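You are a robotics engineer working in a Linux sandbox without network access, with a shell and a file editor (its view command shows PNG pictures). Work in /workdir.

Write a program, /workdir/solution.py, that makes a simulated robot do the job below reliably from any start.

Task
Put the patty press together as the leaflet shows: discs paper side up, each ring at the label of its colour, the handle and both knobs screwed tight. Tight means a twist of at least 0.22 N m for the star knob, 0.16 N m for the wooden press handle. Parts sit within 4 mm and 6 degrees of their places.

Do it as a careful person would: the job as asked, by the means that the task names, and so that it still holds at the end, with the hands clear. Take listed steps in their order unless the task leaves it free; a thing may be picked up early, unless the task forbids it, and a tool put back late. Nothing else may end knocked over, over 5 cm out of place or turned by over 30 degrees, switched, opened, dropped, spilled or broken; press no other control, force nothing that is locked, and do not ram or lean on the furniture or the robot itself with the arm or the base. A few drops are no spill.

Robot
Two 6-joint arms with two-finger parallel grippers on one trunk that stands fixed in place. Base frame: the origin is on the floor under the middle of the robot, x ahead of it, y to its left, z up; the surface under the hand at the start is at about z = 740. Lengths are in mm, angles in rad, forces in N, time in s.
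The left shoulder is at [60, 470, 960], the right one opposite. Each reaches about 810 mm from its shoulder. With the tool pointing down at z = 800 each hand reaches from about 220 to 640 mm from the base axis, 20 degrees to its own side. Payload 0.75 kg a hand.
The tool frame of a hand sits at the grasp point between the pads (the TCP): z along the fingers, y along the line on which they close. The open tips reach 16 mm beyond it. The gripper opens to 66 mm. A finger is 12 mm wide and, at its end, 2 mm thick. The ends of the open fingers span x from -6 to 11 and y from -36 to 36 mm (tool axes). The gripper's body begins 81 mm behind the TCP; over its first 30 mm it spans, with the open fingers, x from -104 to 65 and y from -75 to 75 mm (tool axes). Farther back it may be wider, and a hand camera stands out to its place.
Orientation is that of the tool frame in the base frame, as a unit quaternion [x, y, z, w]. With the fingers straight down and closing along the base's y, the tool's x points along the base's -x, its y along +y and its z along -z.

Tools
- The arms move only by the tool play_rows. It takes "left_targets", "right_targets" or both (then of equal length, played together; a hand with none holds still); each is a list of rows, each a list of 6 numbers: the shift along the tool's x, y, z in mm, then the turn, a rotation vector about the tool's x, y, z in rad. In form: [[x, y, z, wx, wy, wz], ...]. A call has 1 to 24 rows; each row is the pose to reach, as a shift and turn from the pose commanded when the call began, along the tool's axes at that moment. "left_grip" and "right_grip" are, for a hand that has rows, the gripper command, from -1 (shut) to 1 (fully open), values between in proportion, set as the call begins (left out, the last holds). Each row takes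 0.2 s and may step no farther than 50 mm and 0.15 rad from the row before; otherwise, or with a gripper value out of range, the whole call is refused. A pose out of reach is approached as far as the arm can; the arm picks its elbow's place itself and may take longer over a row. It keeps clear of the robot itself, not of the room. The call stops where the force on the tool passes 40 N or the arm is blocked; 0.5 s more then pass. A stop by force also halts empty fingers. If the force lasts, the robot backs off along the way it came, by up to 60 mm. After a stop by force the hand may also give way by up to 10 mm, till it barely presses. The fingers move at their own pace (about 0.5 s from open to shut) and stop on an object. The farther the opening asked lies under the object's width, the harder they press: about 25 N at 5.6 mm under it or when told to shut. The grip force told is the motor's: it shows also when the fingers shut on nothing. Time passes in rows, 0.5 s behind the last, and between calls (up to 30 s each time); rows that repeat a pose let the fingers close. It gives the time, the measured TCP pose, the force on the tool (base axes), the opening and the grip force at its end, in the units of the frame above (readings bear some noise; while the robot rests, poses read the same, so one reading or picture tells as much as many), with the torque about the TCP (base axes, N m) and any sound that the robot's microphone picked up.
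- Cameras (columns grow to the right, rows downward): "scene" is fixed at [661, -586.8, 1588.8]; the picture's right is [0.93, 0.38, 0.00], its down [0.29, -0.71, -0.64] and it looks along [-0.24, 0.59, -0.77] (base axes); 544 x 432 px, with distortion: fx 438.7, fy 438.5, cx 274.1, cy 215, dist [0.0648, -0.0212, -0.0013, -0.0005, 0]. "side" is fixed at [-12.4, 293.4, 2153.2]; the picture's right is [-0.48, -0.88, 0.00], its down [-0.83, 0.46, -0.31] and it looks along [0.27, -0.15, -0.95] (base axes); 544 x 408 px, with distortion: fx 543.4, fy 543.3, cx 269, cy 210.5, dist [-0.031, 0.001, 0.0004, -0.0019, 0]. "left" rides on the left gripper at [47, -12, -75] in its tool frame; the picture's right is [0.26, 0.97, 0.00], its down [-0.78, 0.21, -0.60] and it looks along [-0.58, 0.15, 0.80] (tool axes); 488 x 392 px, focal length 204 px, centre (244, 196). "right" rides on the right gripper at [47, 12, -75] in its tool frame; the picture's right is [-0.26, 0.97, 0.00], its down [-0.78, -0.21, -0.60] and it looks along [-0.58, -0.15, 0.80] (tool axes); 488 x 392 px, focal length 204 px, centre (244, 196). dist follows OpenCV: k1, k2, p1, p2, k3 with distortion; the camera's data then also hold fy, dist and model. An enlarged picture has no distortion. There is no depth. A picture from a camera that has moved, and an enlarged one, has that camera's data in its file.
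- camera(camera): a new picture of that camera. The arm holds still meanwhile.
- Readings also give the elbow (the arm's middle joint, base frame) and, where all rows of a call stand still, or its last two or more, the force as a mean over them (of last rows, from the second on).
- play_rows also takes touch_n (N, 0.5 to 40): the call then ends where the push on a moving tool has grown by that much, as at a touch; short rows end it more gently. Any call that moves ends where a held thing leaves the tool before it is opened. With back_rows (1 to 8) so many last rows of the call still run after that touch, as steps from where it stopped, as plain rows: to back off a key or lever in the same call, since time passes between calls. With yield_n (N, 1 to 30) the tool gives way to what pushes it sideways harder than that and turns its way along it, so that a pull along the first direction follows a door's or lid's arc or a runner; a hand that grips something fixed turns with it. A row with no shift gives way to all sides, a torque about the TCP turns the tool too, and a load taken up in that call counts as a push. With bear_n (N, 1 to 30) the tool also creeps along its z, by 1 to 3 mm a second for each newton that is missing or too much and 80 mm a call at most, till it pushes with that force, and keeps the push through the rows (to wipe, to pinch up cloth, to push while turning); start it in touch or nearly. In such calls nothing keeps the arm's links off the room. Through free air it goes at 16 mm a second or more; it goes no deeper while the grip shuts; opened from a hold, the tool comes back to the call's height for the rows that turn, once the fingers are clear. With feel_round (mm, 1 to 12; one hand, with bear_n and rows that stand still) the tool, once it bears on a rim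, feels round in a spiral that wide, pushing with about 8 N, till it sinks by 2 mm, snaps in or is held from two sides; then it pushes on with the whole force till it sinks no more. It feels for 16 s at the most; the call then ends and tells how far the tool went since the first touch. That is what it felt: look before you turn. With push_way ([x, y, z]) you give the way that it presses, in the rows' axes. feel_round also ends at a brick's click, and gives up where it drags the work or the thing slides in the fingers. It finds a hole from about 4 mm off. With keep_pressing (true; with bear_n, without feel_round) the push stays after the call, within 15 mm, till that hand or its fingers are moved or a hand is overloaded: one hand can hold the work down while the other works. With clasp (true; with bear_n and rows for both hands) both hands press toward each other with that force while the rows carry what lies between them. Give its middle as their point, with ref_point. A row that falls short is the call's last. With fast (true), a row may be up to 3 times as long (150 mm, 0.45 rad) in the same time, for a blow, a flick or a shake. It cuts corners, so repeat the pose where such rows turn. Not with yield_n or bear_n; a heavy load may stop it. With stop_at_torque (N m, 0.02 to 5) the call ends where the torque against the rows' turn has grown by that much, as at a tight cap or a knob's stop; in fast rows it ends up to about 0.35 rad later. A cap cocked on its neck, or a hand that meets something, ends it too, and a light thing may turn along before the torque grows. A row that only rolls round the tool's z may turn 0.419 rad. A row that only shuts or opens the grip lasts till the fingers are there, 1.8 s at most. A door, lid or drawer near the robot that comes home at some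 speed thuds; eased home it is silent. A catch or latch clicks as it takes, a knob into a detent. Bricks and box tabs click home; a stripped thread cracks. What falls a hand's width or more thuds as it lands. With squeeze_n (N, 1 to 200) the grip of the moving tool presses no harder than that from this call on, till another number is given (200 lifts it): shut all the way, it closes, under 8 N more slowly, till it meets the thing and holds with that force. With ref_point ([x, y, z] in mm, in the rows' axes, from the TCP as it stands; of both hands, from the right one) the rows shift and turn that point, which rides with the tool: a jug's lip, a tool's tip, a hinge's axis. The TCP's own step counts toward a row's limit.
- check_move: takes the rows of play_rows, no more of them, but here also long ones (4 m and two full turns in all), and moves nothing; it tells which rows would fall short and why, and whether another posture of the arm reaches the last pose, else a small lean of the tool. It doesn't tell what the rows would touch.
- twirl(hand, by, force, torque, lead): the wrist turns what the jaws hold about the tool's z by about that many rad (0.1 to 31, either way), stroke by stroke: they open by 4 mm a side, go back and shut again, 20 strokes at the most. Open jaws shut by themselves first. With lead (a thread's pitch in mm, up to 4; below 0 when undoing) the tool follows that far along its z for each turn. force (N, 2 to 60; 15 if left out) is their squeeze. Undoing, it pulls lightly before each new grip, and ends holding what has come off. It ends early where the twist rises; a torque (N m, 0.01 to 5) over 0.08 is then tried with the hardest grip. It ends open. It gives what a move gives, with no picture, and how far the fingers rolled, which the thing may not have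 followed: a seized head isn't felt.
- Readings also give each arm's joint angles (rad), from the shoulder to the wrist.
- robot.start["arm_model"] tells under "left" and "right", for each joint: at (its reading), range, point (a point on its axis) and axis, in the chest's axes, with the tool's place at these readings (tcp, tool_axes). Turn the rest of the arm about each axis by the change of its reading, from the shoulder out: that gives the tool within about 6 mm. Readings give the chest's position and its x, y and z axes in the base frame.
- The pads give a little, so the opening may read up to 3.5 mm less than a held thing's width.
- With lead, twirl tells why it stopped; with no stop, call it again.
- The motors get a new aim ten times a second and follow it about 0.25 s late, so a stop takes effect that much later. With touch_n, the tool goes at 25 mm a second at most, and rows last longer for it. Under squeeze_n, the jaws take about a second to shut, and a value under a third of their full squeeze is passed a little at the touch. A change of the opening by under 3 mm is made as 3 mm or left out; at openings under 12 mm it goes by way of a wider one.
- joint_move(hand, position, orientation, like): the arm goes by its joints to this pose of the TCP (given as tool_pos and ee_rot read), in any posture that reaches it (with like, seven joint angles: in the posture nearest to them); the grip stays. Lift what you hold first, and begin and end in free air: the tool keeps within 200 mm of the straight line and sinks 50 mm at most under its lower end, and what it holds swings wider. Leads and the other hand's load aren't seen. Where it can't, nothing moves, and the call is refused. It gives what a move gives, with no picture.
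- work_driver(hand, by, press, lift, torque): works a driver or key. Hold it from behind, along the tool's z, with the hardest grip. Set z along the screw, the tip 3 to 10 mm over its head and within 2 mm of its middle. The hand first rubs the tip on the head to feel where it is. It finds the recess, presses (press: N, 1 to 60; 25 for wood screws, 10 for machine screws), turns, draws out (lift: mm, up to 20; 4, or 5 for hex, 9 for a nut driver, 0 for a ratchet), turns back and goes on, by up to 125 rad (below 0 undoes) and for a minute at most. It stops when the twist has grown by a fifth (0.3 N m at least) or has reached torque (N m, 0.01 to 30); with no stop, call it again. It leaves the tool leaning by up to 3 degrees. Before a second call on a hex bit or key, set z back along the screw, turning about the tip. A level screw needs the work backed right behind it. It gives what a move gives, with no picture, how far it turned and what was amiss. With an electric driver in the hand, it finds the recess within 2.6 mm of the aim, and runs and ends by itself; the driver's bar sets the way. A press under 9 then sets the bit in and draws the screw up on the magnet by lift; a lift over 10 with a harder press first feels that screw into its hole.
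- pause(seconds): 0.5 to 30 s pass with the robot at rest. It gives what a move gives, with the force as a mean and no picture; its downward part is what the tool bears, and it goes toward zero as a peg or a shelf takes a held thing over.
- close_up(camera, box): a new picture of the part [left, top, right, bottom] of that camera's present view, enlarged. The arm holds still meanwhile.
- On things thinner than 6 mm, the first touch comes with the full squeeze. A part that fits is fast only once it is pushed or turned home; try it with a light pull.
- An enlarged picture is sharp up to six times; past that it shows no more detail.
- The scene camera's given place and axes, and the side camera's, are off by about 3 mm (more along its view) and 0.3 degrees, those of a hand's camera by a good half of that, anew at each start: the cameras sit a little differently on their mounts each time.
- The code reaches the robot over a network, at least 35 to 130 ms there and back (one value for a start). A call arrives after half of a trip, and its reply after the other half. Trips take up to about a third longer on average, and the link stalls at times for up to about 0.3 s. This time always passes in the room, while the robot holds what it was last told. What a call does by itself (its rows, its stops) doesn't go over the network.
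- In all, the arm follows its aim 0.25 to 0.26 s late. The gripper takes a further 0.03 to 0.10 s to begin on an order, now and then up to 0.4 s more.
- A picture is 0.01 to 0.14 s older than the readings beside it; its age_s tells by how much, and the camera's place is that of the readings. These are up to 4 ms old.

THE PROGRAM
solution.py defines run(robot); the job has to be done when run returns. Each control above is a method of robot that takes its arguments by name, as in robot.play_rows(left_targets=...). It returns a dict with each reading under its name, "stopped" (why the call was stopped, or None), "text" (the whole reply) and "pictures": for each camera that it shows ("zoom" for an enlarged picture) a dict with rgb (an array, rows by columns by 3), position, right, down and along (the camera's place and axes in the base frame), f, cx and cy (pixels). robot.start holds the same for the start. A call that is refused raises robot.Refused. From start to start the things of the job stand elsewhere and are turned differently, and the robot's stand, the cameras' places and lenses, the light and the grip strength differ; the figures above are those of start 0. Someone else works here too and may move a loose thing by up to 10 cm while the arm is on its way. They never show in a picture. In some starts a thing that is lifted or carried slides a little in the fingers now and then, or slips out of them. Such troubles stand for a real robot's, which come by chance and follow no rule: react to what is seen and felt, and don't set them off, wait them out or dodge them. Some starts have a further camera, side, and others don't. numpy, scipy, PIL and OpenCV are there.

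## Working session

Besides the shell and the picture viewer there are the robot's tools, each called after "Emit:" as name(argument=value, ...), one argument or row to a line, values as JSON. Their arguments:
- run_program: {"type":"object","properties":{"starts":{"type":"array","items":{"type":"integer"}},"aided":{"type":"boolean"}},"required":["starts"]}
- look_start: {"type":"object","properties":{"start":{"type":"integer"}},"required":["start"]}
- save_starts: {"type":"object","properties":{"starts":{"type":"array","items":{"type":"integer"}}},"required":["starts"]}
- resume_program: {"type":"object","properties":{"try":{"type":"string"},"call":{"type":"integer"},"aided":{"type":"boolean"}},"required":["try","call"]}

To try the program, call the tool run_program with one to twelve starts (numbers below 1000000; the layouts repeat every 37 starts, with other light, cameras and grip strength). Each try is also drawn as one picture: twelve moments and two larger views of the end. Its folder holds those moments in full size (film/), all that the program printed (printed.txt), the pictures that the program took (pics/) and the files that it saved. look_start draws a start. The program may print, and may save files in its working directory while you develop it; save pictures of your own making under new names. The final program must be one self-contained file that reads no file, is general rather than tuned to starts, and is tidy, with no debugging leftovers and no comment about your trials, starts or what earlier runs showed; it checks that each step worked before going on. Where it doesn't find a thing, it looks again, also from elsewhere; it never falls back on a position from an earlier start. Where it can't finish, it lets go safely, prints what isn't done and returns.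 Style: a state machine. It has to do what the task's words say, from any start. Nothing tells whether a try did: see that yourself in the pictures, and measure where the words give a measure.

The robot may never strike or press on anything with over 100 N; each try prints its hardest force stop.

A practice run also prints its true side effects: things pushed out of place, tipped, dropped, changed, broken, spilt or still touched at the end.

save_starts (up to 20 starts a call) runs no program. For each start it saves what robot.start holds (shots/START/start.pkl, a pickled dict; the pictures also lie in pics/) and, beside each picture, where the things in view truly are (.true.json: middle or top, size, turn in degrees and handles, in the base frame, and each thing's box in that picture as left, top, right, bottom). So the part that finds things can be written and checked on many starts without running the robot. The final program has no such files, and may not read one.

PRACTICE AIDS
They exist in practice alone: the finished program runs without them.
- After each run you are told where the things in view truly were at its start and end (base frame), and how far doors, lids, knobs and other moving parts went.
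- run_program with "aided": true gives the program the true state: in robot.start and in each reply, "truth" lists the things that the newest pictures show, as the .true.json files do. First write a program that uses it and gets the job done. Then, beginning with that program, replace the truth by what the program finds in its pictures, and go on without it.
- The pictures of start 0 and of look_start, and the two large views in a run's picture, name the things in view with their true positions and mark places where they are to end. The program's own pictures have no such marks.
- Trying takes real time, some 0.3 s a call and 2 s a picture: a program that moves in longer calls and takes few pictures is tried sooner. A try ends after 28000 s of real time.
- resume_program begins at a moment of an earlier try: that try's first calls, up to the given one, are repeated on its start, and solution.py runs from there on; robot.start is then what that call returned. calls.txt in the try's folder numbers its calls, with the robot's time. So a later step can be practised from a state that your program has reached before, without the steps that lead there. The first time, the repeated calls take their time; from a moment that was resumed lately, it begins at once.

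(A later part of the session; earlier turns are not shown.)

```bash
cd /workdir && cat src/a_geom.py src/b_shapes.py src/c_fit.py; cat exp/lg.py exp/spy.py mk brief sub.py
```

```text
import functools
import itertools
import math
from collections import Counter
from dataclasses import dataclass
from enum import Enum, auto

import cv2
import numpy as np
from scipy.spatial.transform import Rotation

# ---------------------------------------------------------------------------
# Poses: 4 x 4 matrices, in mm
# ---------------------------------------------------------------------------

EX, EY, UP = np.eye(3)
DEG = math.pi / 180
norm = np.linalg.norm


def unit(v):
    return v / np.maximum(norm(v, axis=-1, keepdims=True), 1e-12)


def rot(vector):
    return cv2.Rodrigues(np.asarray(vector, float))[0]


def rotvec(R):
    return Rotation.from_matrix(R).as_rotvec()


def pose(position=(0, 0, 0), R=None):
    T = np.eye(4)
    T[:3, 3] = position
    if R is not None:
        T[:3, :3] = R
    return T


def inv(T):
    return pose(-T[:3, :3].T @ T[:3, 3], T[:3, :3].T)


def apply(T, points):
    return np.asarray(points, float) @ T[:3, :3].T + T[:3, 3]


def shifted(T, shift):
    return pose(T[:3, 3] + shift, T[:3, :3])


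def turned(T, vector, pivot):
    R = rot(vector)
    return pose(pivot + R @ (T[:3, 3] - pivot), R @ T[:3, :3])


def change(A, B):
    """The shift and the turn, as six numbers, that take pose A to pose B."""
    return np.r_[B[:3, 3] - A[:3, 3], rotvec(B[:3, :3] @ A[:3, :3].T)]


def changed(T, step):
    return pose(T[:3, 3] + step[:3], rot(step[3:]) @ T[:3, :3])


def between(A, B, share):
    return changed(A, share * change(A, B))


def apart(A, B):
    """Distance and angle between two poses."""
    return norm(change(A, B).reshape(2, 3), axis=1)


def lever(arm):
    """Maps a small shift and turn of a body at one point to those at a point that lies at arm from it."""
    M = np.eye(6)
    M[:3, 3:] = np.cross(arm, np.eye(3))
    return M


def scatter(side, height, tilt, yaw):
    """A covariance of shift and turn from its standard deviations."""
    return np.diag(np.square([side, side, height, tilt, tilt, yaw]))


def swing(a, b):
    """The smallest turn that takes direction a to direction b."""
    axis = np.cross(a, b)
    return unit(axis) * math.atan2(norm(axis), a @ b)


def wrap(angle):
    return (angle + math.pi) % (2 * math.pi) - math.pi


def heading(v):
    return math.atan2(v[1], v[0])


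def level(angle):
    return np.array([math.cos(angle), math.sin(angle), 0.0])


def upright(position, yaw=0.0):
    return pose(position, rot(yaw * UP))


def pointing(yaw, lean=0.0):
    """Tool axes with the camera looking toward yaw and the fingers leaning out that way."""
    return rot(yaw * UP) @ rot(-lean * EY) @ np.diag([-1.0, 1.0, -1.0])


# ---------------------------------------------------------------------------
# Shapes: solids that hide things, and edges that pictures show
# ---------------------------------------------------------------------------

class Shape:
    def __init__(self):
        self.tubes, self.boxes, self.wires, self.flanks, self.rows = [], [], [], [], []

    def edge(self, points, tangents, across, tint=None, weight=1.0):
        """Edge points; tint is the change of colour that is expected along `across`."""
        points = np.asarray(points, float)
        parts = [points, tangents, across, (0, 0, 0) if tint is None else tint]
        self.rows.append(np.hstack([np.broadcast_to(p, points.shape) for p in parts]
                                   + [np.full((len(points), 1), weight)]))
        return self

    def line(self, a, b, across, spacing=3.0, **how):
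        a, b = np.array(a, float), np.array(b, float)
        count = max(2, int(norm(b - a) / spacing))
        share = (np.arange(count)[:, None] + 1) / (count + 1)
        return self.edge(a + share * (b - a), unit(b - a), across, **how)

    def rectangle(self, x0, x1, y0, y1, z, **how):
        self.line((x0, y0, z), (x1, y0, z), -EY, **how).line((x0, y1, z), (x1, y1, z), EY, **how)
        return self.line((x0, y0, z), (x0, y1, z), -EX, **how).line((x1, y0, z), (x1, y1, z), EX, **how)

    def circle(self, radius, z, x=0.0, count=72, **how):
        angle = np.arange(count) * 2 * math.pi / count
        out = np.stack([np.cos(angle), np.sin(angle), 0 * angle], 1)
        return self.edge(radius * out + (x, 0, z), np.cross(UP, out), out, **how)

    def flank(self, r0, z0, r1, z1, x=0.0, spacing=2.0, tint=(0, 0, 0), weight=1.0):
        """The outline of a cone or cylinder, which depends on where it is seen from."""
        count = max(1, int(math.hypot(z1 - z0, r1 - r0) / spacing))
        for share in (np.arange(count) + 0.5) / count:
            self.flanks.append((x, r0 + share * (r1 - r0), z0 + share * (z1 - z0),
                                (r1 - r0) / (z1 - z0), *tint, weight))
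        return self

    def tube(self, inner, outer, z0, z1, x=0.0):
        self.tubes.append((x, inner, outer, z0, z1))
        return self

    def box(self, low, high):
        self.boxes.append((np.array(low, float), np.array(high, float)))
        return self

    def wire(self, path, radius, twist):
        """A six-sided wire along a path; returns the corners of its section at each point."""
        normal, angles, corners = np.cross(path[1] - path[0], UP), twist + np.arange(6)[:, None] * 60 * DEG, []
        for point, tangent in zip(path, unit(np.gradient(path, axis=0))):
            normal = unit(normal - tangent * (normal @ tangent))
            corners.append(point + radius * (np.cos(angles) * normal + np.sin(angles) * np.cross(tangent, normal)))
        self.wires.append((np.vstack(np.linspace(path[:-1], path[1:], 3, endpoint=False)), radius, np.vstack(corners)))
        return np.array(corners)

    def edges(self, eye):
        """Rows of point, tangent, across, tint and weight, as seen from eye."""
        rows = list(self.rows)
        if self.flanks:
            flanks = np.array(self.flanks)
            x, radius, z, slope = flanks.T[:4]
            middle = np.stack([x, 0 * x, z], 1)
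            sight = eye - middle
            cosine = (radius + slope * sight[:, 2]) / np.maximum(norm(sight[:, :2], axis=1), 1e-6)
            for sign in (1, -1):
                angle = np.arctan2(sight[:, 1], sight[:, 0]) + sign * np.arccos(np.clip(cosine, -1, 1))
                out = np.stack([np.cos(angle), np.sin(angle), 0 * angle], 1)
                rows.append(np.hstack([middle + radius[:, None] * out, unit(slope[:, None] * out + UP),
                                       out, flanks[:, 4:]])[np.abs(cosine) < 0.95])
        return np.vstack(rows)

    def hides(self, points, eye, margin=-0.3):
        """Which points lie behind the shape, grown by margin (all in its own frame)."""
        ray = eye - points
        ray = np.where(np.abs(ray) < 1e-9, 1e-9, ray)
        hidden = np.zeros(len(points), bool)
        for low, high in self.boxes:
            a, b = (low - margin - points) / ray, (high + margin - points) / ray
            hidden |= np.minimum(np.maximum(a, b).min(1), 1) > np.maximum(np.minimum(a, b).max(1), 0)
        for core, radius, _ in self.wires:
            ahead = unit(ray) @ core.T - (unit(ray) * points).sum(1, keepdims=True)
            square = (points ** 2).sum(1, keepdims=True) - 2 * points @ core.T + (core ** 2).sum(1)
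            hidden |= ((ahead > 0) & (square - ahead ** 2 < (radius + 0.15 + margin) ** 2)).any(1)
        square = (ray[:, :2] ** 2).sum(1)
        for x, inner, outer, z0, z1 in self.tubes:
            off = points[:, :2] - (x, 0)
            nearest = -(off * ray[:, :2]).sum(1) / square
            miss = (off ** 2).sum(1) - nearest ** 2 * square
            half = np.sqrt(np.maximum((outer + margin) ** 2 - miss, 0) / square)
            bore = np.sqrt(np.maximum(max(inner - margin, 0) ** 2 * (inner > 0) - miss, 0) / square)
            a, b = (z0 - margin - points[:, 2]) / ray[:, 2], (z1 + margin - points[:, 2]) / ray[:, 2]
            enter = np.maximum(np.maximum(np.minimum(a, b), nearest - half), 0)
            leave = np.minimum(np.minimum(np.maximum(a, b), nearest + half), 1)
            hidden |= (leave > enter) & ((enter < nearest - bore) | (leave > nearest + bore))
        return hidden

    def skin(self, spacing):
        """Points all over the surface."""
        def steps(low, high):
            return np.linspace(low, high, max(2, math.ceil((high - low) / spacing) + 1))

        points = [corners for _, _, corners in self.wires]
        for low, high in self.boxes:
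            grid = np.stack(np.meshgrid(*map(steps, low, high)), -1).reshape(-1, 3)
            points.append(grid[((grid == low) | (grid == high)).any(1)])
        for x, inner, outer, z0, z1 in self.tubes:
            ends = [(radius, z) for radius in steps(inner, outer)[:-1] for z in (z0, z1)]
            for radius, z in ends + [(outer, z) for z in steps(z0, z1)]:
                angle = steps(0, 2 * math.pi * radius)[1:] / max(radius, 1e-6)
                points.append(np.stack([x + radius * np.cos(angle), radius * np.sin(angle), z + 0 * angle], 1))
        return np.vstack(points)

# ---------------------------------------------------------------------------
# Fitting a shape to pictures
# ---------------------------------------------------------------------------

class Picture:
    """A picture of a hand's camera; `place` is the camera's pose in the frame that fits are made in."""

    def __init__(self, data, place):
        self.f, self.middle = float(data["f"]), np.array([data["cx"], data["cy"]], float) - 0.5
        self.rgb, self.place = np.ascontiguousarray(data["rgb"]), place
        self.size = np.array(self.rgb.shape[1::-1])
        self.smooth = cv2.GaussianBlur(self.rgb.astype(np.float32), (0, 0), 0.7)
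        self.covered = np.zeros(self.rgb.shape[:2], np.uint8)

    def table(self):
        """The colour of the blue table top in this picture's light."""
        colours = self.smooth[::4, ::4].reshape(-1, 3) + 4
        blue = (colours[:, 2] > 1.2 * colours[:, 0]) & (colours[:, 1] > 1.1 * colours[:, 0])
        return np.median(colours[blue], axis=0) if blue.sum() > 50 else np.array([85.0, 108.0, 125.0])

    def project(self, points):
        local = apply(inv(self.place), points)
        return self.middle + self.f * local[..., :2] / np.maximum(local[..., 2:], 1e-3)

    def rays(self, pixels):
        flat = (np.asarray(pixels, float) - self.middle) / self.f
        return np.concatenate([flat, np.ones_like(flat[..., :1])], -1) @ self.place[:3, :3].T

    def shows(self, pixels, border=3):
        inside = ((pixels >= border) & (pixels <= self.size - 1 - border)).all(-1)
        spot = np.clip(np.round(pixels), 0, self.size - 1).astype(int)
        return inside & (self.covered[spot[..., 1], spot[..., 0]] == 0)

    def sample(self, pixels, image=None):
        pixels = np.clip(pixels, -1e4, 1e4).astype(np.float32)
        return cv2.remap(self.smooth if image is None else image, pixels[..., 0], pixels[..., 1],
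                         cv2.INTER_LINEAR, borderMode=cv2.BORDER_REPLICATE)

    def cover(self, points):
        """Masks what lies behind the convex hull of points."""
        points = points[(points - self.place[:3, 3]) @ self.place[:3, 2] > 2]
        if len(points):
            corners = np.clip(self.project(points), -8000, 8000).astype(np.int32)
            cv2.fillConvexPoly(self.covered, cv2.convexHull(corners), 1)


class Outline:
    """The edge points of a shape that one picture can show, with their directions in the picture."""

    def __init__(self, picture, shape, T, others=()):
        eye = picture.place[:3, 3]
        own_eye = apply(inv(T), eye)
        rows = shape.edges(own_eye)
        points = apply(T, rows[:, :3])
        keep = ~shape.hides(rows[:, :3], own_eye)
        self.whole = rows[keep, 12].sum()
        keep &= picture.shows(picture.project(points)) & ((points - eye) @ picture.place[:3, 2] > 15)
        for other, place, margin in others:
            back = inv(place)
            keep &= ~other.hides(apply(back, points), apply(back, eye), margin)
        rows, points = rows[keep], points[keep]
        self.picture, self.local, self.tint, self.weight = picture, rows[:, :3], rows[:, 9:12], rows[:, 12]
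        self.pixels = picture.project(points)
        self.along = unit(picture.project(points + 0.1 * rows[:, 3:6] @ T[:3, :3].T) - self.pixels)
        normal = self.along[:, ::-1] * (1, -1)
        outward = picture.project(points + 0.1 * rows[:, 6:9] @ T[:3, :3].T) - self.pixels
        self.normal = normal * np.where((normal * outward).sum(1) < 0, -1, 1)[:, None]

    def contrast(self, rise):
        """How well changes of colour per pixel, a row for each point, suit its edge."""
        size = norm(rise, axis=-1)
        tinted = np.abs(self.tint).sum(1) > 0
        wanted = np.einsum("nsc,nc->ns", rise, self.tint)
        return size, np.where(tinted[:, None], np.clip(3 * wanted, 0, size), size)

    def candidates(self, reach, most=4):
        """Offsets along the normals at which the picture has edges, and the edges' worth."""
        steps = np.arange(-reach - 1.5, reach + 1.6, 0.5)
        spots = self.pixels[:, None] + steps[:, None] * self.normal[:, None]
        profile = sum(self.picture.sample(spots + k * self.along[:, None]) for k in (-1.5, -0.5, 0.5, 1.5)) / 4
        size, suits = self.contrast(profile[:, 2:] - profile[:, :-2])
        before, here, after = size[:, :-2], size[:, 1:-1], size[:, 2:]
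        peak = (here >= before) & (here > after) & self.picture.shows(spots[:, 2:-2], 1)
        worth = np.where(peak, np.maximum(suits[:, 1:-1] - 1.5, 0), 0)
        worth = worth / (worth + 6) * (0.25 + 0.75 * here / np.maximum(here, cv2.dilate(here, np.ones((1, 13))) + 1e-6))
        offset = steps[2:-2] + 0.25 * (before - after) / np.minimum(before - 2 * here + after, -1e-6)
        best = np.argsort(-worth * np.exp(-(steps[2:-2] / (1.5 * reach)) ** 2), axis=1)[:, :most]
        return np.take_along_axis(offset, best, 1), np.take_along_axis(worth, best, 1)

    def slopes(self, T):
        """Change of each point's offset per shift and turn of the shape."""
        points = apply(T, self.local)
        axes = self.picture.place[:3, :3]
        local = (points - self.picture.place[:3, 3]) @ axes
        depth = local[:, 2:]
        grad = np.hstack([self.normal, -(self.normal * local[:, :2]).sum(1, keepdims=True) / depth])
        grad = (self.picture.f * grad / depth) @ axes.T
        return np.hstack([grad, np.cross(points - T[:3, 3], grad)])


@dataclass
class Fit:
    """A pose with the covariance of its shift and turn."""
    T: np.ndarray
    spread: np.ndarray
    support: float = 0.0    # share of the edge points in view that lie on an edge of the picture
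    count: float = 0.0      # number of those
    shown: float = 0.0      # share of the edge points that are in view
    weakest: float = 0.0    # the support in the direction of the picture that has least
    moved: np.ndarray = None    # shift and turn from the prior


DAMPING = np.diag([0, 0, 0, 1500, 1500, 1500])


def refine(pictures, shape, prior, start=None, others=(), reach=6.0):
    """Moves the shape from start (else from the prior fit) till its edges lie on the pictures' edges."""
    stiffness = np.linalg.inv(prior.spread)
    T = prior.T if start is None else start
    widest = min(p.f for p in pictures)
    for wide in [w for w in (reach, reach / 2, reach / 4) if w > 2.5] + [2.5, 2.0]:
        outlines = [o for o in (Outline(p, shape, T, others) for p in pictures) if len(o.local)]
        if sum(len(o.local) for o in outlines) < 8:
            return Fit(prior.T, prior.spread)
        scales = [(o.picture.f / widest if wide > 2.5 else 1.0) for o in outlines]
        found = [o.candidates(round(2 * wide * s) / 2) for o, s in zip(outlines, scales)]
        for blur in (0.6, 0.45, 0.35, 0.3):
            normal, pull = stiffness.copy(), -stiffness @ change(prior.T, T)
            met = []
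            for outline, scale, (offset, worth) in zip(outlines, scales, found):
                moved = ((outline.picture.project(apply(T, outline.local)) - outline.pixels) * outline.normal).sum(1)
                miss = offset - moved[:, None]
                width = blur * wide * scale
                belief = worth * np.exp(-0.5 * (miss / width) ** 2)
                share = belief / (belief.sum(1, keepdims=True) + 0.15) * outline.weight[:, None]
                slopes = outline.slopes(T)
                noise = 4 * width ** 2
                normal += (slopes * share.sum(1)[:, None]).T @ slopes / noise
                pull += slopes.T @ (share * miss).sum(1) / noise
                met.append(belief.max(1) > 0.08)
            T = changed(T, np.linalg.solve(normal + DAMPING, pull))
    met, weights = np.concatenate(met), np.concatenate([o.weight for o in outlines])
    ways = np.array([level(angle)[:2] for angle in np.arange(0, 180, 15) * DEG])
    across = (ways @ np.vstack([o.normal for o in outlines]).T) ** 2 * weights + 1e-9
    return Fit(T, np.linalg.inv(normal), weights @ met / weights.sum(), weights @ met,
               weights.sum() / sum(o.whole for o in outlines), (across @ met / across.sum(1)).min(), change(prior.T, T))


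def sweep(picture, shape, starts, reach, others=(), most=3):
    """Slides each start's outline over the picture and returns the best placed poses."""
    rises = [cv2.Sobel(picture.smooth, cv2.CV_32F, *d, scale=0.125) for d in ((1, 0), (0, 1))]
    stride = max(1.5, reach / 14)
    rises = [cv2.GaussianBlur(r, (0, 0), stride / 2) * (0.5 + stride / 2) for r in rises]
    steps = np.arange(-reach, reach + 0.1, stride)
    shifts = np.stack(np.meshgrid(steps, steps), -1).reshape(-1, 2)
    found = []
    for T in starts:
        outline = Outline(picture, shape, T, others)
        if len(outline.local) < 8:
            continue
        every = slice(None, None, len(outline.local) // 160 + 1)
        outline.tint, weight, normal = outline.tint[every], outline.weight[every], outline.normal[every]
        spots = outline.pixels[every, None] + shifts
        across = sum(picture.sample(spots, r) * normal[:, None, k, None] for k, r in enumerate(rises))
        suits = outline.contrast(across)[1]
        worth = np.where(picture.shows(spots, 1), suits / (suits + 8), 0.15)
        score = (weight @ worth / weight.sum()).reshape(len(steps), -1)
        score = (score * (score >= cv2.dilate(score, np.ones((5, 5))))).ravel()
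        middle = outline.pixels.mean(0)
        for k in np.argsort(-score)[:most]:
            turn = swing(*unit(picture.rays([middle, middle + shifts[k]])))
            found.append((score[k], turned(T, turn, picture.place[:3, 3])))
    found.sort(key=lambda f: -f[0])
    return [T for _, T in found[:most]]

from dev import *
KINDS={k.name:k for k in [DISC,*RINGS.values(),FOLLOWER,SLEEVE,BAR,HANDLE,SPRING,KNOB,BASE]}
class Log:
    def __init__(s,run):
        s.d=pickle.load(open(f'runs/{run}/log.pkl','rb')); s.pics=s.d['pics']; s.fits=s.d['fits']; s.run=run
    def pic(s,i,place=None):
        e=s.pics[i]; d=dict(e['data']); d['rgb']=cv2.imdecode(d['rgb'],1); p=Picture(d,e['mount'])
        for h in finger_hulls(e['width']): p.cover(h)
        p.place=e['T']@e['mount'] if place is None else place; return p
    def fit(s,k):
        f=s.fits[k]; return [s.pic(*x) for x in f['pics']],KINDS[f['kind']],Fit(*f['prior']),[(KINDS[n].shape,T,m) for n,T,m in f['others']]+[(POSTS,f['pics'][0][1]@inv(s.pics[f['pics'][0][0]]['T']@s.pics[f['pics'][0][0]]['mount'])@s.pics[f['pics'][0][0]]['base'],-.3)],f
    def drawfit(s,k,scale=1,which=None):
        ps,kind,prior,others,f=s.fit(k); return [draw(p,[(kind.shape,f['T'],others)],scale) for p in ps]
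    def job(s,n):
        ns={}; src=open('exp/spy.py').read(); g=globals(); exec(src[src.index('def dump'):src.index('SNAPS={}')].replace('for k in KINDS','for k in KINDS.values()'),g)
        class R: start=s.d['start']
        job=Job(R); name,d=pickle.loads(s.d['snaps'][n]); restore(job,d); return job
if __name__=='__main__':
    ims=[];names=[]
    for a in sys.argv[1:]:
        if '_' in a: L=Log(a); continue
        if a[0]=='p': ims.append(draw(L.pic(int(a[1:])),[],1)); names.append(a+' '+L.pics[int(a[1:])]['tag'])
        else:
            for im in L.drawfit(int(a)): ims.append(im); names.append('%s %s %s %.2f'%(L.run[4:],a,L.fits[int(a)]['by'],L.fits[int(a)]['support']))
    montage(ims,'tmp/m.png',3 if len(ims)<10 else 4,1 if len(ims)<10 else .75,names)


# ===== development only =====
import pickle, time, traceback, sys
np.set_printoptions(precision=1, suppress=True, linewidth=200)
PICS=[]; NOTES=open('notes.txt','w'); FITS=[]
def note(*a):
    print(*a,file=NOTES,flush=True)
class Spy:
    def __init__(s,robot): s.robot=robot; s.start=robot.start; s.Refused=robot.Refused; s.truth=robot.start.get('truth'); s.hands={}; s.tag=''; s.n=0; s.clock=0
    def __getattr__(s,name):
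        f=getattr(s.robot,name)
        def call(**kw):
            if time.time()-T0>CAP: raise Cap()
            s.n+=1; r=f(**kw); s.clock=r.get('clock',s.clock)
            if name in('camera','close_up'):
                s.truth=r.get('truth'); h=s.hands.get(kw['camera']); d=dict(list(r['pictures'].values())[0]); d['rgb']=cv2.imencode('.jpg',d['rgb'],[1,97,cv2.IMWRITE_JPEG_SAMPLING_FACTOR,cv2.IMWRITE_JPEG_SAMPLING_FACTOR_444])[1]
                PICS.append(dict(n=s.n,tag=s.tag,cam=kw['camera'],data=d,truth=s.truth,**(dict(T=h.T,q=h.q,mount=h.mount,width=h.width,base=h.calibration.base) if h else {})))
            else:
                if r.get('stopped'): note('   STOP',s.n,r['stopped'])
                for l in r['text'].split('\n'):
                    if 'ound' in l or 'heard' in l: note('   SOUND',s.n,l[-200:])
            return r
        return call
_picture=Hand.picture
def picture(s,data):
    p=_picture(s,data); p.index=len(PICS)-1; return p
Hand.picture=picture
MOVES=[]
_send=Hand.send
def send(s,commands,width=None,**o):
    m=dict(n=SPY.n,side=s.side,c0=s.command,q0=s.q,commands=np.array(commands),tag=SPY.tag,by=sys._getframe(1).f_code.co_name,by2=sys._getframe(2).f_code.co_name,load=JOB.held is not None and JOB.thing.kind.name); MOVES.append(m)
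    try: _send(s,commands,width,**o)
    finally: m.update(q=s.q,F=s.force,M=s.torque,width=s.width,clock=SPY.clock)
Hand.send=send
_anchor=Hand.anchor
def anchor(s,command):
    m=dict(n=SPY.n,side=s.side,c0=s.command,q0=s.q,commands=np.array([command]),tag=SPY.tag,by='anchor',by2=sys._getframe(2).f_code.co_name,sense=s.sense.copy()); MOVES.append(m)
    try: _anchor(s,command)
    finally: m.update(q=s.q,F=s.force,M=s.torque,width=s.width,clock=SPY.clock)
Hand.anchor=anchor
CAP=8400; T0=time.time()
class Cap(Exception): pass
KINDS=[DISC,*RINGS.values(),FOLLOWER,SLEEVE,BAR,HANDLE,SPRING,KNOB,BASE]
def true_of(kind,T):
    c=[t for t in (SPY.truth or []) if all(w in t['name'].split() for w in kind.name.split())]
    m=apply(T,(0,-8,43) if kind is BASE else (0,0,kind.height/2))
    if not c: return ''
    t=min(c,key=lambda t:norm(np.array(t['centre'])-m)); return 'err %s tilt %s'%(m-t['centre'],t['tilt'])
_search=search
def search(pictures,shape,prior,others,reach,yaws=(0.0,),starts=None):
    f=_search(pictures,shape,prior,others,reach,yaws,starts); k=[k for k in KINDS if k.shape is shape][0]
    names=[([q.name for q in KINDS if q.shape is o[0]][0],o[1],o[2]) for o in others if o[0] is not POSTS]
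    FITS.append(dict(pics=[(p.index,p.place.copy()) for p in pictures],kind=k.name,prior=(prior.T,prior.spread),T=f.T,others=names,support=f.support,starts=starts,reach=reach,by=sys._getframe(1).f_code.co_name))
    note('   fit%d'%(len(FITS)-1),sys._getframe(1).f_code.co_name,k.name,'sup %.2f n %d'%(f.support,f.count),change(prior.T,f.T)*[1,1,1,57,57,57]); return f
def wrapm(cls,name,after):
    f=getattr(cls,name)
    def g(s,*a,**k):
        r=f(s,*a,**k); after(s,r,*a,**k); return r
    setattr(cls,name,g)
def rel(T): return apply(inv(JOB.calibration.base),T[:3,3])
wrapm(Job,'locate',lambda s,r,kind,*a,**k:note('      at',r[:3,3],rel(r),true_of(kind,r)))
wrapm(Job,'see_held',lambda s,r,*a,**k:note('      held',s.held[:3,3],'w',s.hand.width,true_of(s.thing.kind,s.hand.T@s.held)))
wrapm(Job,'see_base',lambda s,r,*a,**k:note('      base',true_of(BASE,s.calibration.base),'' if s.held is None else '| held '+true_of(s.thing.kind,s.hand.T@s.held)))
MM=[1,1,1,57,57,57]
def counted(name,fmt):
    f=getattr(Hand,name)
    def g(s,*a,**k):
        n=SPY.n; r=f(s,*a,**k); note('      '+name,SPY.n-n,'calls',*fmt(s,r,*a,**k)); return r
    setattr(Hand,name,g)
counted('come_down_to',lambda s,r,T:(change(s.T,T)*MM,))
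STEPS=[]
wrapm(Hand,'steer',lambda s,r,T,p,*a:STEPS.append(s.miss(T,p)))
counted('lower',lambda s,r,T,p,*a,**k:(s.miss(T,p)*MM,rel(s.T@pose(p)),'' if k.get('guided') else ' '.join('%.1f'%norm(m[:2]) for m in STEPS),STEPS.clear() or ''))
counted('circle',lambda s,r,T,p,a,*b,**k:('%d'%(a/DEG),rel(s.T@pose(p)),'Mz %.2f w %.1f'%(r,s.width)))
wrapm(Job,'choose',lambda s,r:r is State.APPROACH and note('   plan',s.thing.kind.name,s.move.pick.hand.side,s.move.pick.lean,'%.1f %.1f'%(s.move.pick.cost,s.move.put.cost),s.thing.middle,None if s.move.spot is None else s.move.spot[:3,3]))
wrapm(Job,'survey',lambda s,r:note('   found',[(t.kind.name,*t.middle[:2].astype(int).tolist()) for t in s.world.things],'missing',[k.name for k in s.world.missing()]))
_ps=plan_strokes
def plan_strokes(*a):
    r=_ps(*a); note('   strokes',r.hand.side,r.lean,'first %d span %d cost %.1f'%(r.first/DEG,r.span/DEG,r.cost)); return r
_fs=find_slid
def find_slid(p,k,h,o):
    r=_fs(p,k,h,o); note('   slid? sup %.2f n %d'%(r.support,r.count),change(h,r.T)*MM); return r
def dump(job):
    w=job.world; idx=lambda l,x:None if x is None else l.index(x)
    way=lambda y:y and (y.hand.side,y.lean,y.tool,y.cost,y.grip)
    return dict(cal=(job.calibration.x,job.calibration.P),hands=[{k:v for k,v in vars(h).items() if k not in('robot','calibration','link','reply')} for h in job.hands],hand=job.hands.index(job.hand),
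      things=[(t.kind.name,t.T,t.merit,t.home) for t in w.things],doubt=job.doubt,spent=dict(job.spent),slots=[{k:v for k,v in vars(s).items() if k in('height','tight','aside')} for s in w.slots],slot=idx(w.slots,job.slot),leaflet=w.leaflet.T,outline=w.ground.outline,held=job.held,
      thing=job.thing and (job.thing.kind.name,job.thing.T,w.things.index(job.thing) if job.thing in w.things else None),move=job.move and (way(job.move.pick),way(job.move.put),job.move.spot,job.move.cost))
def restore(job,d):
    w=job.world; K={k.name:k for k in KINDS}; H={h.side:h for h in job.hands}; job.calibration.x,job.calibration.P=d['cal']
    for h,v in zip(job.hands,d['hands']): vars(h).update(v)
    job.hand=job.hands[d['hand']]; w.things=[Thing(K[n],*r) for n,*r in d['things']]; job.doubt=d.get('doubt',False); job.spent=Counter(d.get('spent',{})); w.has_base=True; w.leaflet.T=d['leaflet']; w.ground.outline=d['outline']; job.held=d['held']
    for s,v in zip(w.slots,d['slots']):
        if v.pop('filled',False): s.height=s.seat
        vars(s).update(v)
    job.slot=None if d['slot'] is None else w.slots[d['slot']]
    if d['thing']: job.thing=Thing(K[d['thing'][0]],d['thing'][1]) if d['thing'][2] is None else w.things[d['thing'][2]]
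    if d['move']: job.move=Move(*[y and Way(H[y[0]],*y[1:]) for y in d['move'][:2]],*d['move'][2:])
SNAPS={}
def wrap_state(name):
    f=getattr(Job,name)
    def g(s):
        SPY.tag=name+' '+(s.slot.name[:12] if s.slot else ''); note('[%d] %s'%(SPY.n,SPY.tag),'t=%.0f cpu=%.0f real=%.0f'%(SPY.clock,time.process_time(),time.time()-T0))
        SNAPS.setdefault(SPY.n,pickle.dumps((name,dump(s))))
        if STOP(s,name): return State.END
        try: return f(s)
        except Trouble as e: note('   TROUBLE',e); raise
    setattr(Job,name,g)
for st in State:
    if st is not State.END: wrap_state(st.name.lower())
STOP=lambda job,name:False
RESUME=None
def run(robot):
    global SPY,JOB
    SPY=Spy(robot)
    if RESUME: SPY.start=dict(robot.start,**RESUME[1]); SPY.n=RESUME[2]
    JOB=job=Job(SPY); SPY.hands={h.side:h for h in job.hands}
    try:
        if RESUME:
            name,d=pickle.loads(RESUME[0]); restore(job,d); Job.survey=lambda s:State[name.upper()]
        job.run()
    except Cap: print('CAP')
    except Exception: note(traceback.format_exc()); print(traceback.format_exc()[-600:])
    finally:
        pickle.dump(dict(pics=PICS,fits=FITS,snaps=SNAPS,moves=MOVES,start={k:v for k,v in SPY.start.items() if k not in('pictures','text')}),open('log.pkl','wb'))
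        print('calls',SPY.n,'cpu %.0f'%time.process_time(),'done',sum(s.done for s in job.world.slots))
#!/bin/bash
# mk            -> final file;  mk spy [extra files] -> with logging;  mk resume RUN CALL [extra files]
cd /workdir; cat src/[a-y]_*.py > solution.py
if [ "$1" = spy ]; then shift; cat exp/spy.py "$@" >> solution.py; fi
if [ "$1" = resume ]; then cat exp/spy.py "${@:4}" >> solution.py
python3 - "$2" "$3" >> solution.py <<'P'
import pickle,sys
L=pickle.load(open('runs/'+sys.argv[1]+'/log.pkl','rb')); n=int(sys.argv[2])
print('RESUME=pickle.loads(%r)'%pickle.dumps((L['snaps'][n],{k:v for k,v in L['start'].items() if k!='truth'},n)))
P
fi
python3 -m py_compile solution.py
#!/bin/bash
# brief RUN... : troubles and last lines
cd /workdir; for r in "$@"; do for d in runs/${r}*; do echo "== $d"; grep -n -B${B:-3} "TROUBLE\|Traceback\|STOP\|SOUND" $d/notes.txt | cut -c1-170 | tail -${N:-24}; tail -1 $d/notes.txt; done; done
def sub(f,a,b):
    f=f if f.endswith('.py') else f+'.py'
    s=open('/workdir/src/'+f).read(); assert s.count(a)==1,(f,a[:60],s.count(a)); open('/workdir/src/'+f,'w').write(s.replace(a,b))
def cut(f,a,b,new):
    f=f if f.endswith('.py') else f+'.py'
    s=open('/workdir/src/'+f).read(); assert s.count(a)==1,(f,a[:60],s.count(a)); i=s.index(a); j=len(s) if b is None else s.index(b,i+1); open('/workdir/src/'+f,'w').write(s[:i]+new+s[j:])
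```

```bash
cd /workdir && sed -n 1,400p runs/030_start19/notes.txt | cut -c1-200 | awk '/^\[1[0-9][0-9]\]|^\[2[0-9][0-9]\]/{p=1} p' | head -120; grep -n found runs/030_start19/notes.txt
```

```text
[103] choose  t=116 cpu=19 real=129
   plan disc right 36 0.9 1.0 [304.  164.5 744.5] None
[103] approach disc at the  t=116 cpu=20 real=132
   fit35 track_base base sup 0.00 n 0 [0. 0. 0. 0. 0. 0.]
[108] grasp disc at the  t=129 cpu=21 real=147
      come_down_to 5 calls [-0.8 -0.2 -1.2 -0.   0.1 -0. ]
   fit36 locate disc sup 0.95 n 161 [ 0.5  0.6  1.6  0.2 -0.  -0.1]
      at [302.2 160.9 740. ] [-232.  -187.2  -14. ] err [1.2 1.9 0.5] tilt 0
      lower 4 calls [ 0.1 -0.2  0.4  0.3 -0.1 -0.1] [-232.2 -187.3   -6.8] 0.5 0.3 0.3 0.3 
   fit37 see_held disc sup 0.95 n 121 [-1.2 -0.   0.1 -0.  -0.2  0. ]
      held [ 7.4 -0.  17.7] w 49.0 err [1.4 2.4 0.3] tilt 1
[124] carry disc at the  t=143 cpu=22 real=161
   fit38 see_held disc sup 0.98 n 124 [ 0. -0. -0. -0.  0.  0.]
      held [ 7.4 -0.  17.7] w 49.0 err [3.9 5.5 0.9] tilt 0
   fit39 track_base base sup 0.99 n 92 [-1.9  0.3 -0.5 -0.   0.4  0. ]
      base err [5.3 6.  0. ] tilt 0 | held err [4.3 5.4 0.5] tilt 0
[128] insert disc at the  t=149 cpu=22 real=168
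      come_down_to 5 calls [-1.4 -1.2 -2.7 -0.   0.5 -0.2]
   fit40 see_held disc sup 0.98 n 124 [-0.   0.   0.1 -0.1 -0.1  0.1]
      held [ 7.4  0.  17.8] w 49.0 err [5.1 5.9 1.8] tilt 0
   fit41 track_base base sup 0.93 n 148 [ 0.3  0.3  1.2  0.2 -0.2 -0.1]
      base err [5.1 5.7 0. ] tilt 0 | held err [4.5 5.5 0.4] tilt 0
      lower 8 calls [-0.5 -0.2 -0.3 -0.2  0.3 -0. ] [-78.3   0.5   0.3] 0.8 1.3 1.2 1.3 1.0 1.0 0.7 0.5 
[154] verify disc at the  t=170 cpu=22 real=187
   fit42 track_base base sup 0.96 n 204 [-0.   0.3  0.   0.1 -0.  -0.1]
      base err [5.1 5.7 0. ] tilt 0 
   fit43 locate disc sup 0.93 n 172 [ 0.8  0.7  0.4  0.2 -0.1  0. ]
      at [472.2 -11.9 754.4] [-78.8   0.7   0.4] err [4.2 6.1 0.9] tilt 0
[156] choose disc at the  t=170 cpu=22 real=188
   plan disc left 36 1.4 1.5 [405.6 356.8 744.5] None
[156] approach disc at the  t=170 cpu=23 real=189
   fit44 track_base base sup 0.69 n 185 [ 3.1 -0.4 -2.   0.2 -0.1  0.1]
[164] grasp disc at the  t=188 cpu=25 real=200
      come_down_to 7 calls [ 0.6  0.2 -0.3 -0.  -0.1  0.1]
   fit45 locate disc sup 0.96 n 165 [-0.8 -0.6 -2.1 -0.1 -0.2 -0.1]
      at [404.2 356.6 739.9] [-437.3 -105.1  -14.1] err [-0.8  5.6  0.4] tilt 0
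      lower 4 calls [-0.3 -0.2 -0.6  0.  -0.3  0.3] [-437.6 -104.8   -5.8] 0.4 0.2 0.3 0.4 
   fit46 see_held disc sup 0.97 n 127 [ 0.2  0.1 -0.1  0.1 -0.1 -0. ]
      held [ 7.3  0.1 19.2] w 48.8 err [-0.9  6.  -0.2] tilt 0
[182] carry disc at the  t=203 cpu=25 real=211
   fit47 see_held disc sup 0.97 n 128 [ 0.1  0.2 -0.2 -0.2  0.2  0.2]
      held [ 7.4  0.3 19. ] w 48.8 err [4.1 5.4 0.6] tilt 1
   fit48 track_base base sup 0.99 n 172 [-0.8 -0.8  0.5 -0.1  0.  -0. ]
      base err [4.5 6.4 0. ] tilt 0 | held err [4.9 6.1 0.1] tilt 1
[187] insert disc at the  t=213 cpu=25 real=256
      come_down_to 5 calls [ 0.1  1.  -1.7  0.3 -0.   0.4]
   fit49 see_held disc sup 0.95 n 124 [-0.1  0.2  0.1  0.1 -0.2 -0.1]
      held [ 7.3  0.2 19.1] w 48.8 err [ 4.4  6.4 -0.2] tilt 1
   fit50 track_base base sup 0.91 n 165 [-1.6 -1.5  0.3 -0.1  0.3 -0.5]
      base err [5.1 6.  0. ] tilt 0 | held err [5.4 6.4 0.6] tilt 0
      lower 7 calls [-0.3 -1.2  0.4  0.4  0.2 -0.3] [-1.2  0.2 -0.4] 2.2 1.0 1.5 1.4 0.8 1.6 1.2 
[212] verify disc at the  t=233 cpu=25 real=278
   fit51 track_base base sup 0.99 n 239 [ 1.   0.1  0.1  0.1 -0.1  0.2]
      base err [5.2 5.9 0. ] tilt 0 
   fit52 locate disc sup 0.94 n 173 [-0.1 -0.1 -0.1 -0.3 -0.5  0. ]
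      at [463.  -90.1 753.9] [ 0.1 -0.1 -0.1] err [6.  6.  0.4] tilt 0
[214] choose disc at the  t=233 cpu=25 real=279
   plan disc left 0 0.0 0.0 [323.5 248.4 744.5] [304.  -2. 740.]
[214] approach disc at the  t=233 cpu=27 real=280
   fit53 track_base base sup 0.91 n 182 [-0.8  0.6 -0.1 -0.1 -0.1  0.1]
[219] grasp disc at the  t=242 cpu=28 real=287
      come_down_to 5 calls [-0.6  2.1 -1.5  0.5 -0.   0.3]
   fit54 locate disc sup 0.98 n 173 [-0.7  0.1 -0.6  0.   0.1 -0. ]
      at [323.9 246.6 739.9] [-319.7 -174.3  -14.1] err [1.9 2.6 0.4] tilt 0
      lower 4 calls [ 0.7 -0.8  0.8 -0.2  0.2 -0.1] [-320.4 -175.1   -9.3] 1.6 0.8 0.8 1.1 
   fit55 see_held disc sup 0.97 n 146 [-0.   0.   0.3 -0.1  0.1  0. ]
      held [ 1.6  0.  17. ] w 49.0 err [2.1 2.9 0.3] tilt 0
[236] carry disc at the  t=257 cpu=28 real=300
   fit56 see_held disc sup 0.99 n 149 [-0.   0.1  0.1 -0.1 -0.1 -0. ]
      held [ 1.6  0.  17.1] w 49.0 err [ 3.9  2.6 -0.6] tilt 0
   fit57 track_base base sup 0.92 n 271 [-0.5 -0.8  0.1 -0.1 -0.   0.1]
[240] set_down disc at the  t=262 cpu=30 real=308
      come_down_to 6 calls [ 0.2  0.2 -0.2  0.  -0.1 -0.2]
   fit58 see_held disc sup 0.96 n 143 [ 0.   0.  -0.   0.1  0.   0. ]
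      held [ 1.6  0.  17. ] w 49.0 err [4.7 3.8 0.7] tilt 0
      lower 7 calls [ -0.5   1.7 -12.6   0.4  -0.   -0.2] [ -68.9 -166.5   -2.4] 0.9 0.6 0.3 1.1 1.8 
[262] choose disc at the  t=281 cpu=30 real=330
   plan disc right 16 0.1 0.5 [304.   -2.5 744.5] None
[262] approach disc at the  t=281 cpu=30 real=331
   fit59 track_base base sup 0.88 n 123 [ 0.9 -0.5  0.5 -0.5 -0.1  0.5]
[270] grasp disc at the  t=300 cpu=32 real=346
      come_down_to 5 calls [-0.4 -0.7 -1.4  0.1  0.1 -0.2]
   fit60 locate disc sup 0.25 n 46 [ 2.5  0.1  1.3  0.2 -0.1 -0.3]
   fit61 locate disc sup 0.32 n 58 [ 7.2  3.5  1.2  0.1 -0.1 -1. ]
   TROUBLE the disc isn't seen where it should be
[277] recover disc at the  t=306 cpu=32 real=350
   fit62 track_base base sup 0.94 n 135 [-0.2 -0.3  0.1 -0.2  0.   0.2]
[287] choose disc at the  t=314 cpu=34 real=357
[287] search disc at the  t=314 cpu=34 real=357
   fit63 track_base base sup 0.88 n 329 [-0.3 -0.4 -0.   0.  -0.   0. ]
   fit64 track_base base sup 0.96 n 257 [ 0.3  0.3  0.2 -0.1  0.   0.1]
   fit65 track_base base sup 0.00 n 0 [0. 0. 0. 0. 0. 0.]
   fit66 track_base base sup 0.00 n 0 [0. 0. 0. 0. 0. 0.]
   fit67 track_base base sup 1.00 n 15 [ 1.2  1.3 -1.6  0.2 -0.2 -0. ]
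   fit68 track_base base sup 1.00 n 247 [ 0.7  0.5 -0.8  0.  -0.1 -0.2]
   fit69 confirmed spring sup 0.20 n 39 [  -0.6    0.4   -0.9    7.8 -127.7   -0.4]
   fit70 confirmed spring sup 0.20 n 46 [  -0.6    0.9   -4.9    7.6 -102.1    1.2]
   fit71 confirmed spring sup 0.21 n 48 [   6.6    1.6   -0.3    8.3 -102.     1.6]
   fit72 confirmed spring sup 0.20 n 48 [   1.8    1.1   -3.     7.7 -102.1    2.1]
   fit73 track_base base sup 1.00 n 216 [ 0.2  1.2 -0.1  0.1 -0.1 -0.3]
   fit74 track_base base sup 1.00 n 90 [ 0.6 -0.3  0.4  0.1  0.2 -0.1]
   fit75 track_base base sup 0.00 n 0 [0. 0. 0. 0. 0. 0.]
   fit76 track_base base sup 0.00 n 0 [0. 0. 0. 0. 0. 0.]
   fit77 track_base base sup 0.00 n 0 [0. 0. 0. 0. 0. 0.]
   fit78 track_base base sup 0.00 n 0 [0. 0. 0. 0. 0. 0.]
   fit79 track_base base sup 0.92 n 356 [-0.7 -0.7  0.2 -0.1  0.  -0.3]
   fit80 track_base base sup 0.92 n 259 [ 0.5 -0.7 -0.1  0.  -0.  -0.2]
   fit81 confirmed spring sup 0.60 n 163 [ 8.   1.8  1.3  0.2  1.1 76.4]
   fit82 track_base base sup 0.00 n 0 [0. 0. 0. 0. 0. 0.]
   fit83 track_base base sup 0.00 n 0 [0. 0. 0. 0. 0. 0.]
   fit84 track_base base sup 0.00 n 0 [0. 0. 0. 0. 0. 0.]
[356] choose disc at the  t=454 cpu=75 real=503
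[356] search disc at the  t=454 cpu=75 real=503
   fit85 track_base base sup 0.00 n 0 [0. 0. 0. 0. 0. 0.]
   fit86 track_base base sup 0.00 n 0 [0. 0. 0. 0. 0. 0.]
   fit87 track_base base sup 0.93 n 56 [ 1.1  1.  -1.6  0.1  0.1  0.3]
   fit88 track_base base sup 0.97 n 148 [ 0.1 -0.4  0.1 -0.1 -0.1 -0.1]
   fit89 track_base base sup 0.92 n 333 [-0.5  0.   1.1  0.1 -0.1  0. ]
   fit90 confirmed bar sup 0.84 n 277 [ 0.  -0.2 -0.2 -0.1  0.2  0. ]
   fit91 confirmed spring sup 0.38 n 92 [  0.4   1.7  -1.2 -64.    1.2   3.9]
37:   found [('handle', 524, -299), ('knob', 458, -360), ('bar', 344, -45), ('follower', 627, 220), ('follower', 659, 352), ('follower', 522, 129), ('sleeve', 302, -262), ('sleeve', 317, -333), ('spring', 562, -225), ('knob', 412, -438), ('spring', 588, -318), ('yellow ring', 403, 165), ('disc', 405, 356), ('green ring', 450, 275), ('red ring', 533, 288), ('disc', 323, 248), ('disc', 304, 164)] missing []
```

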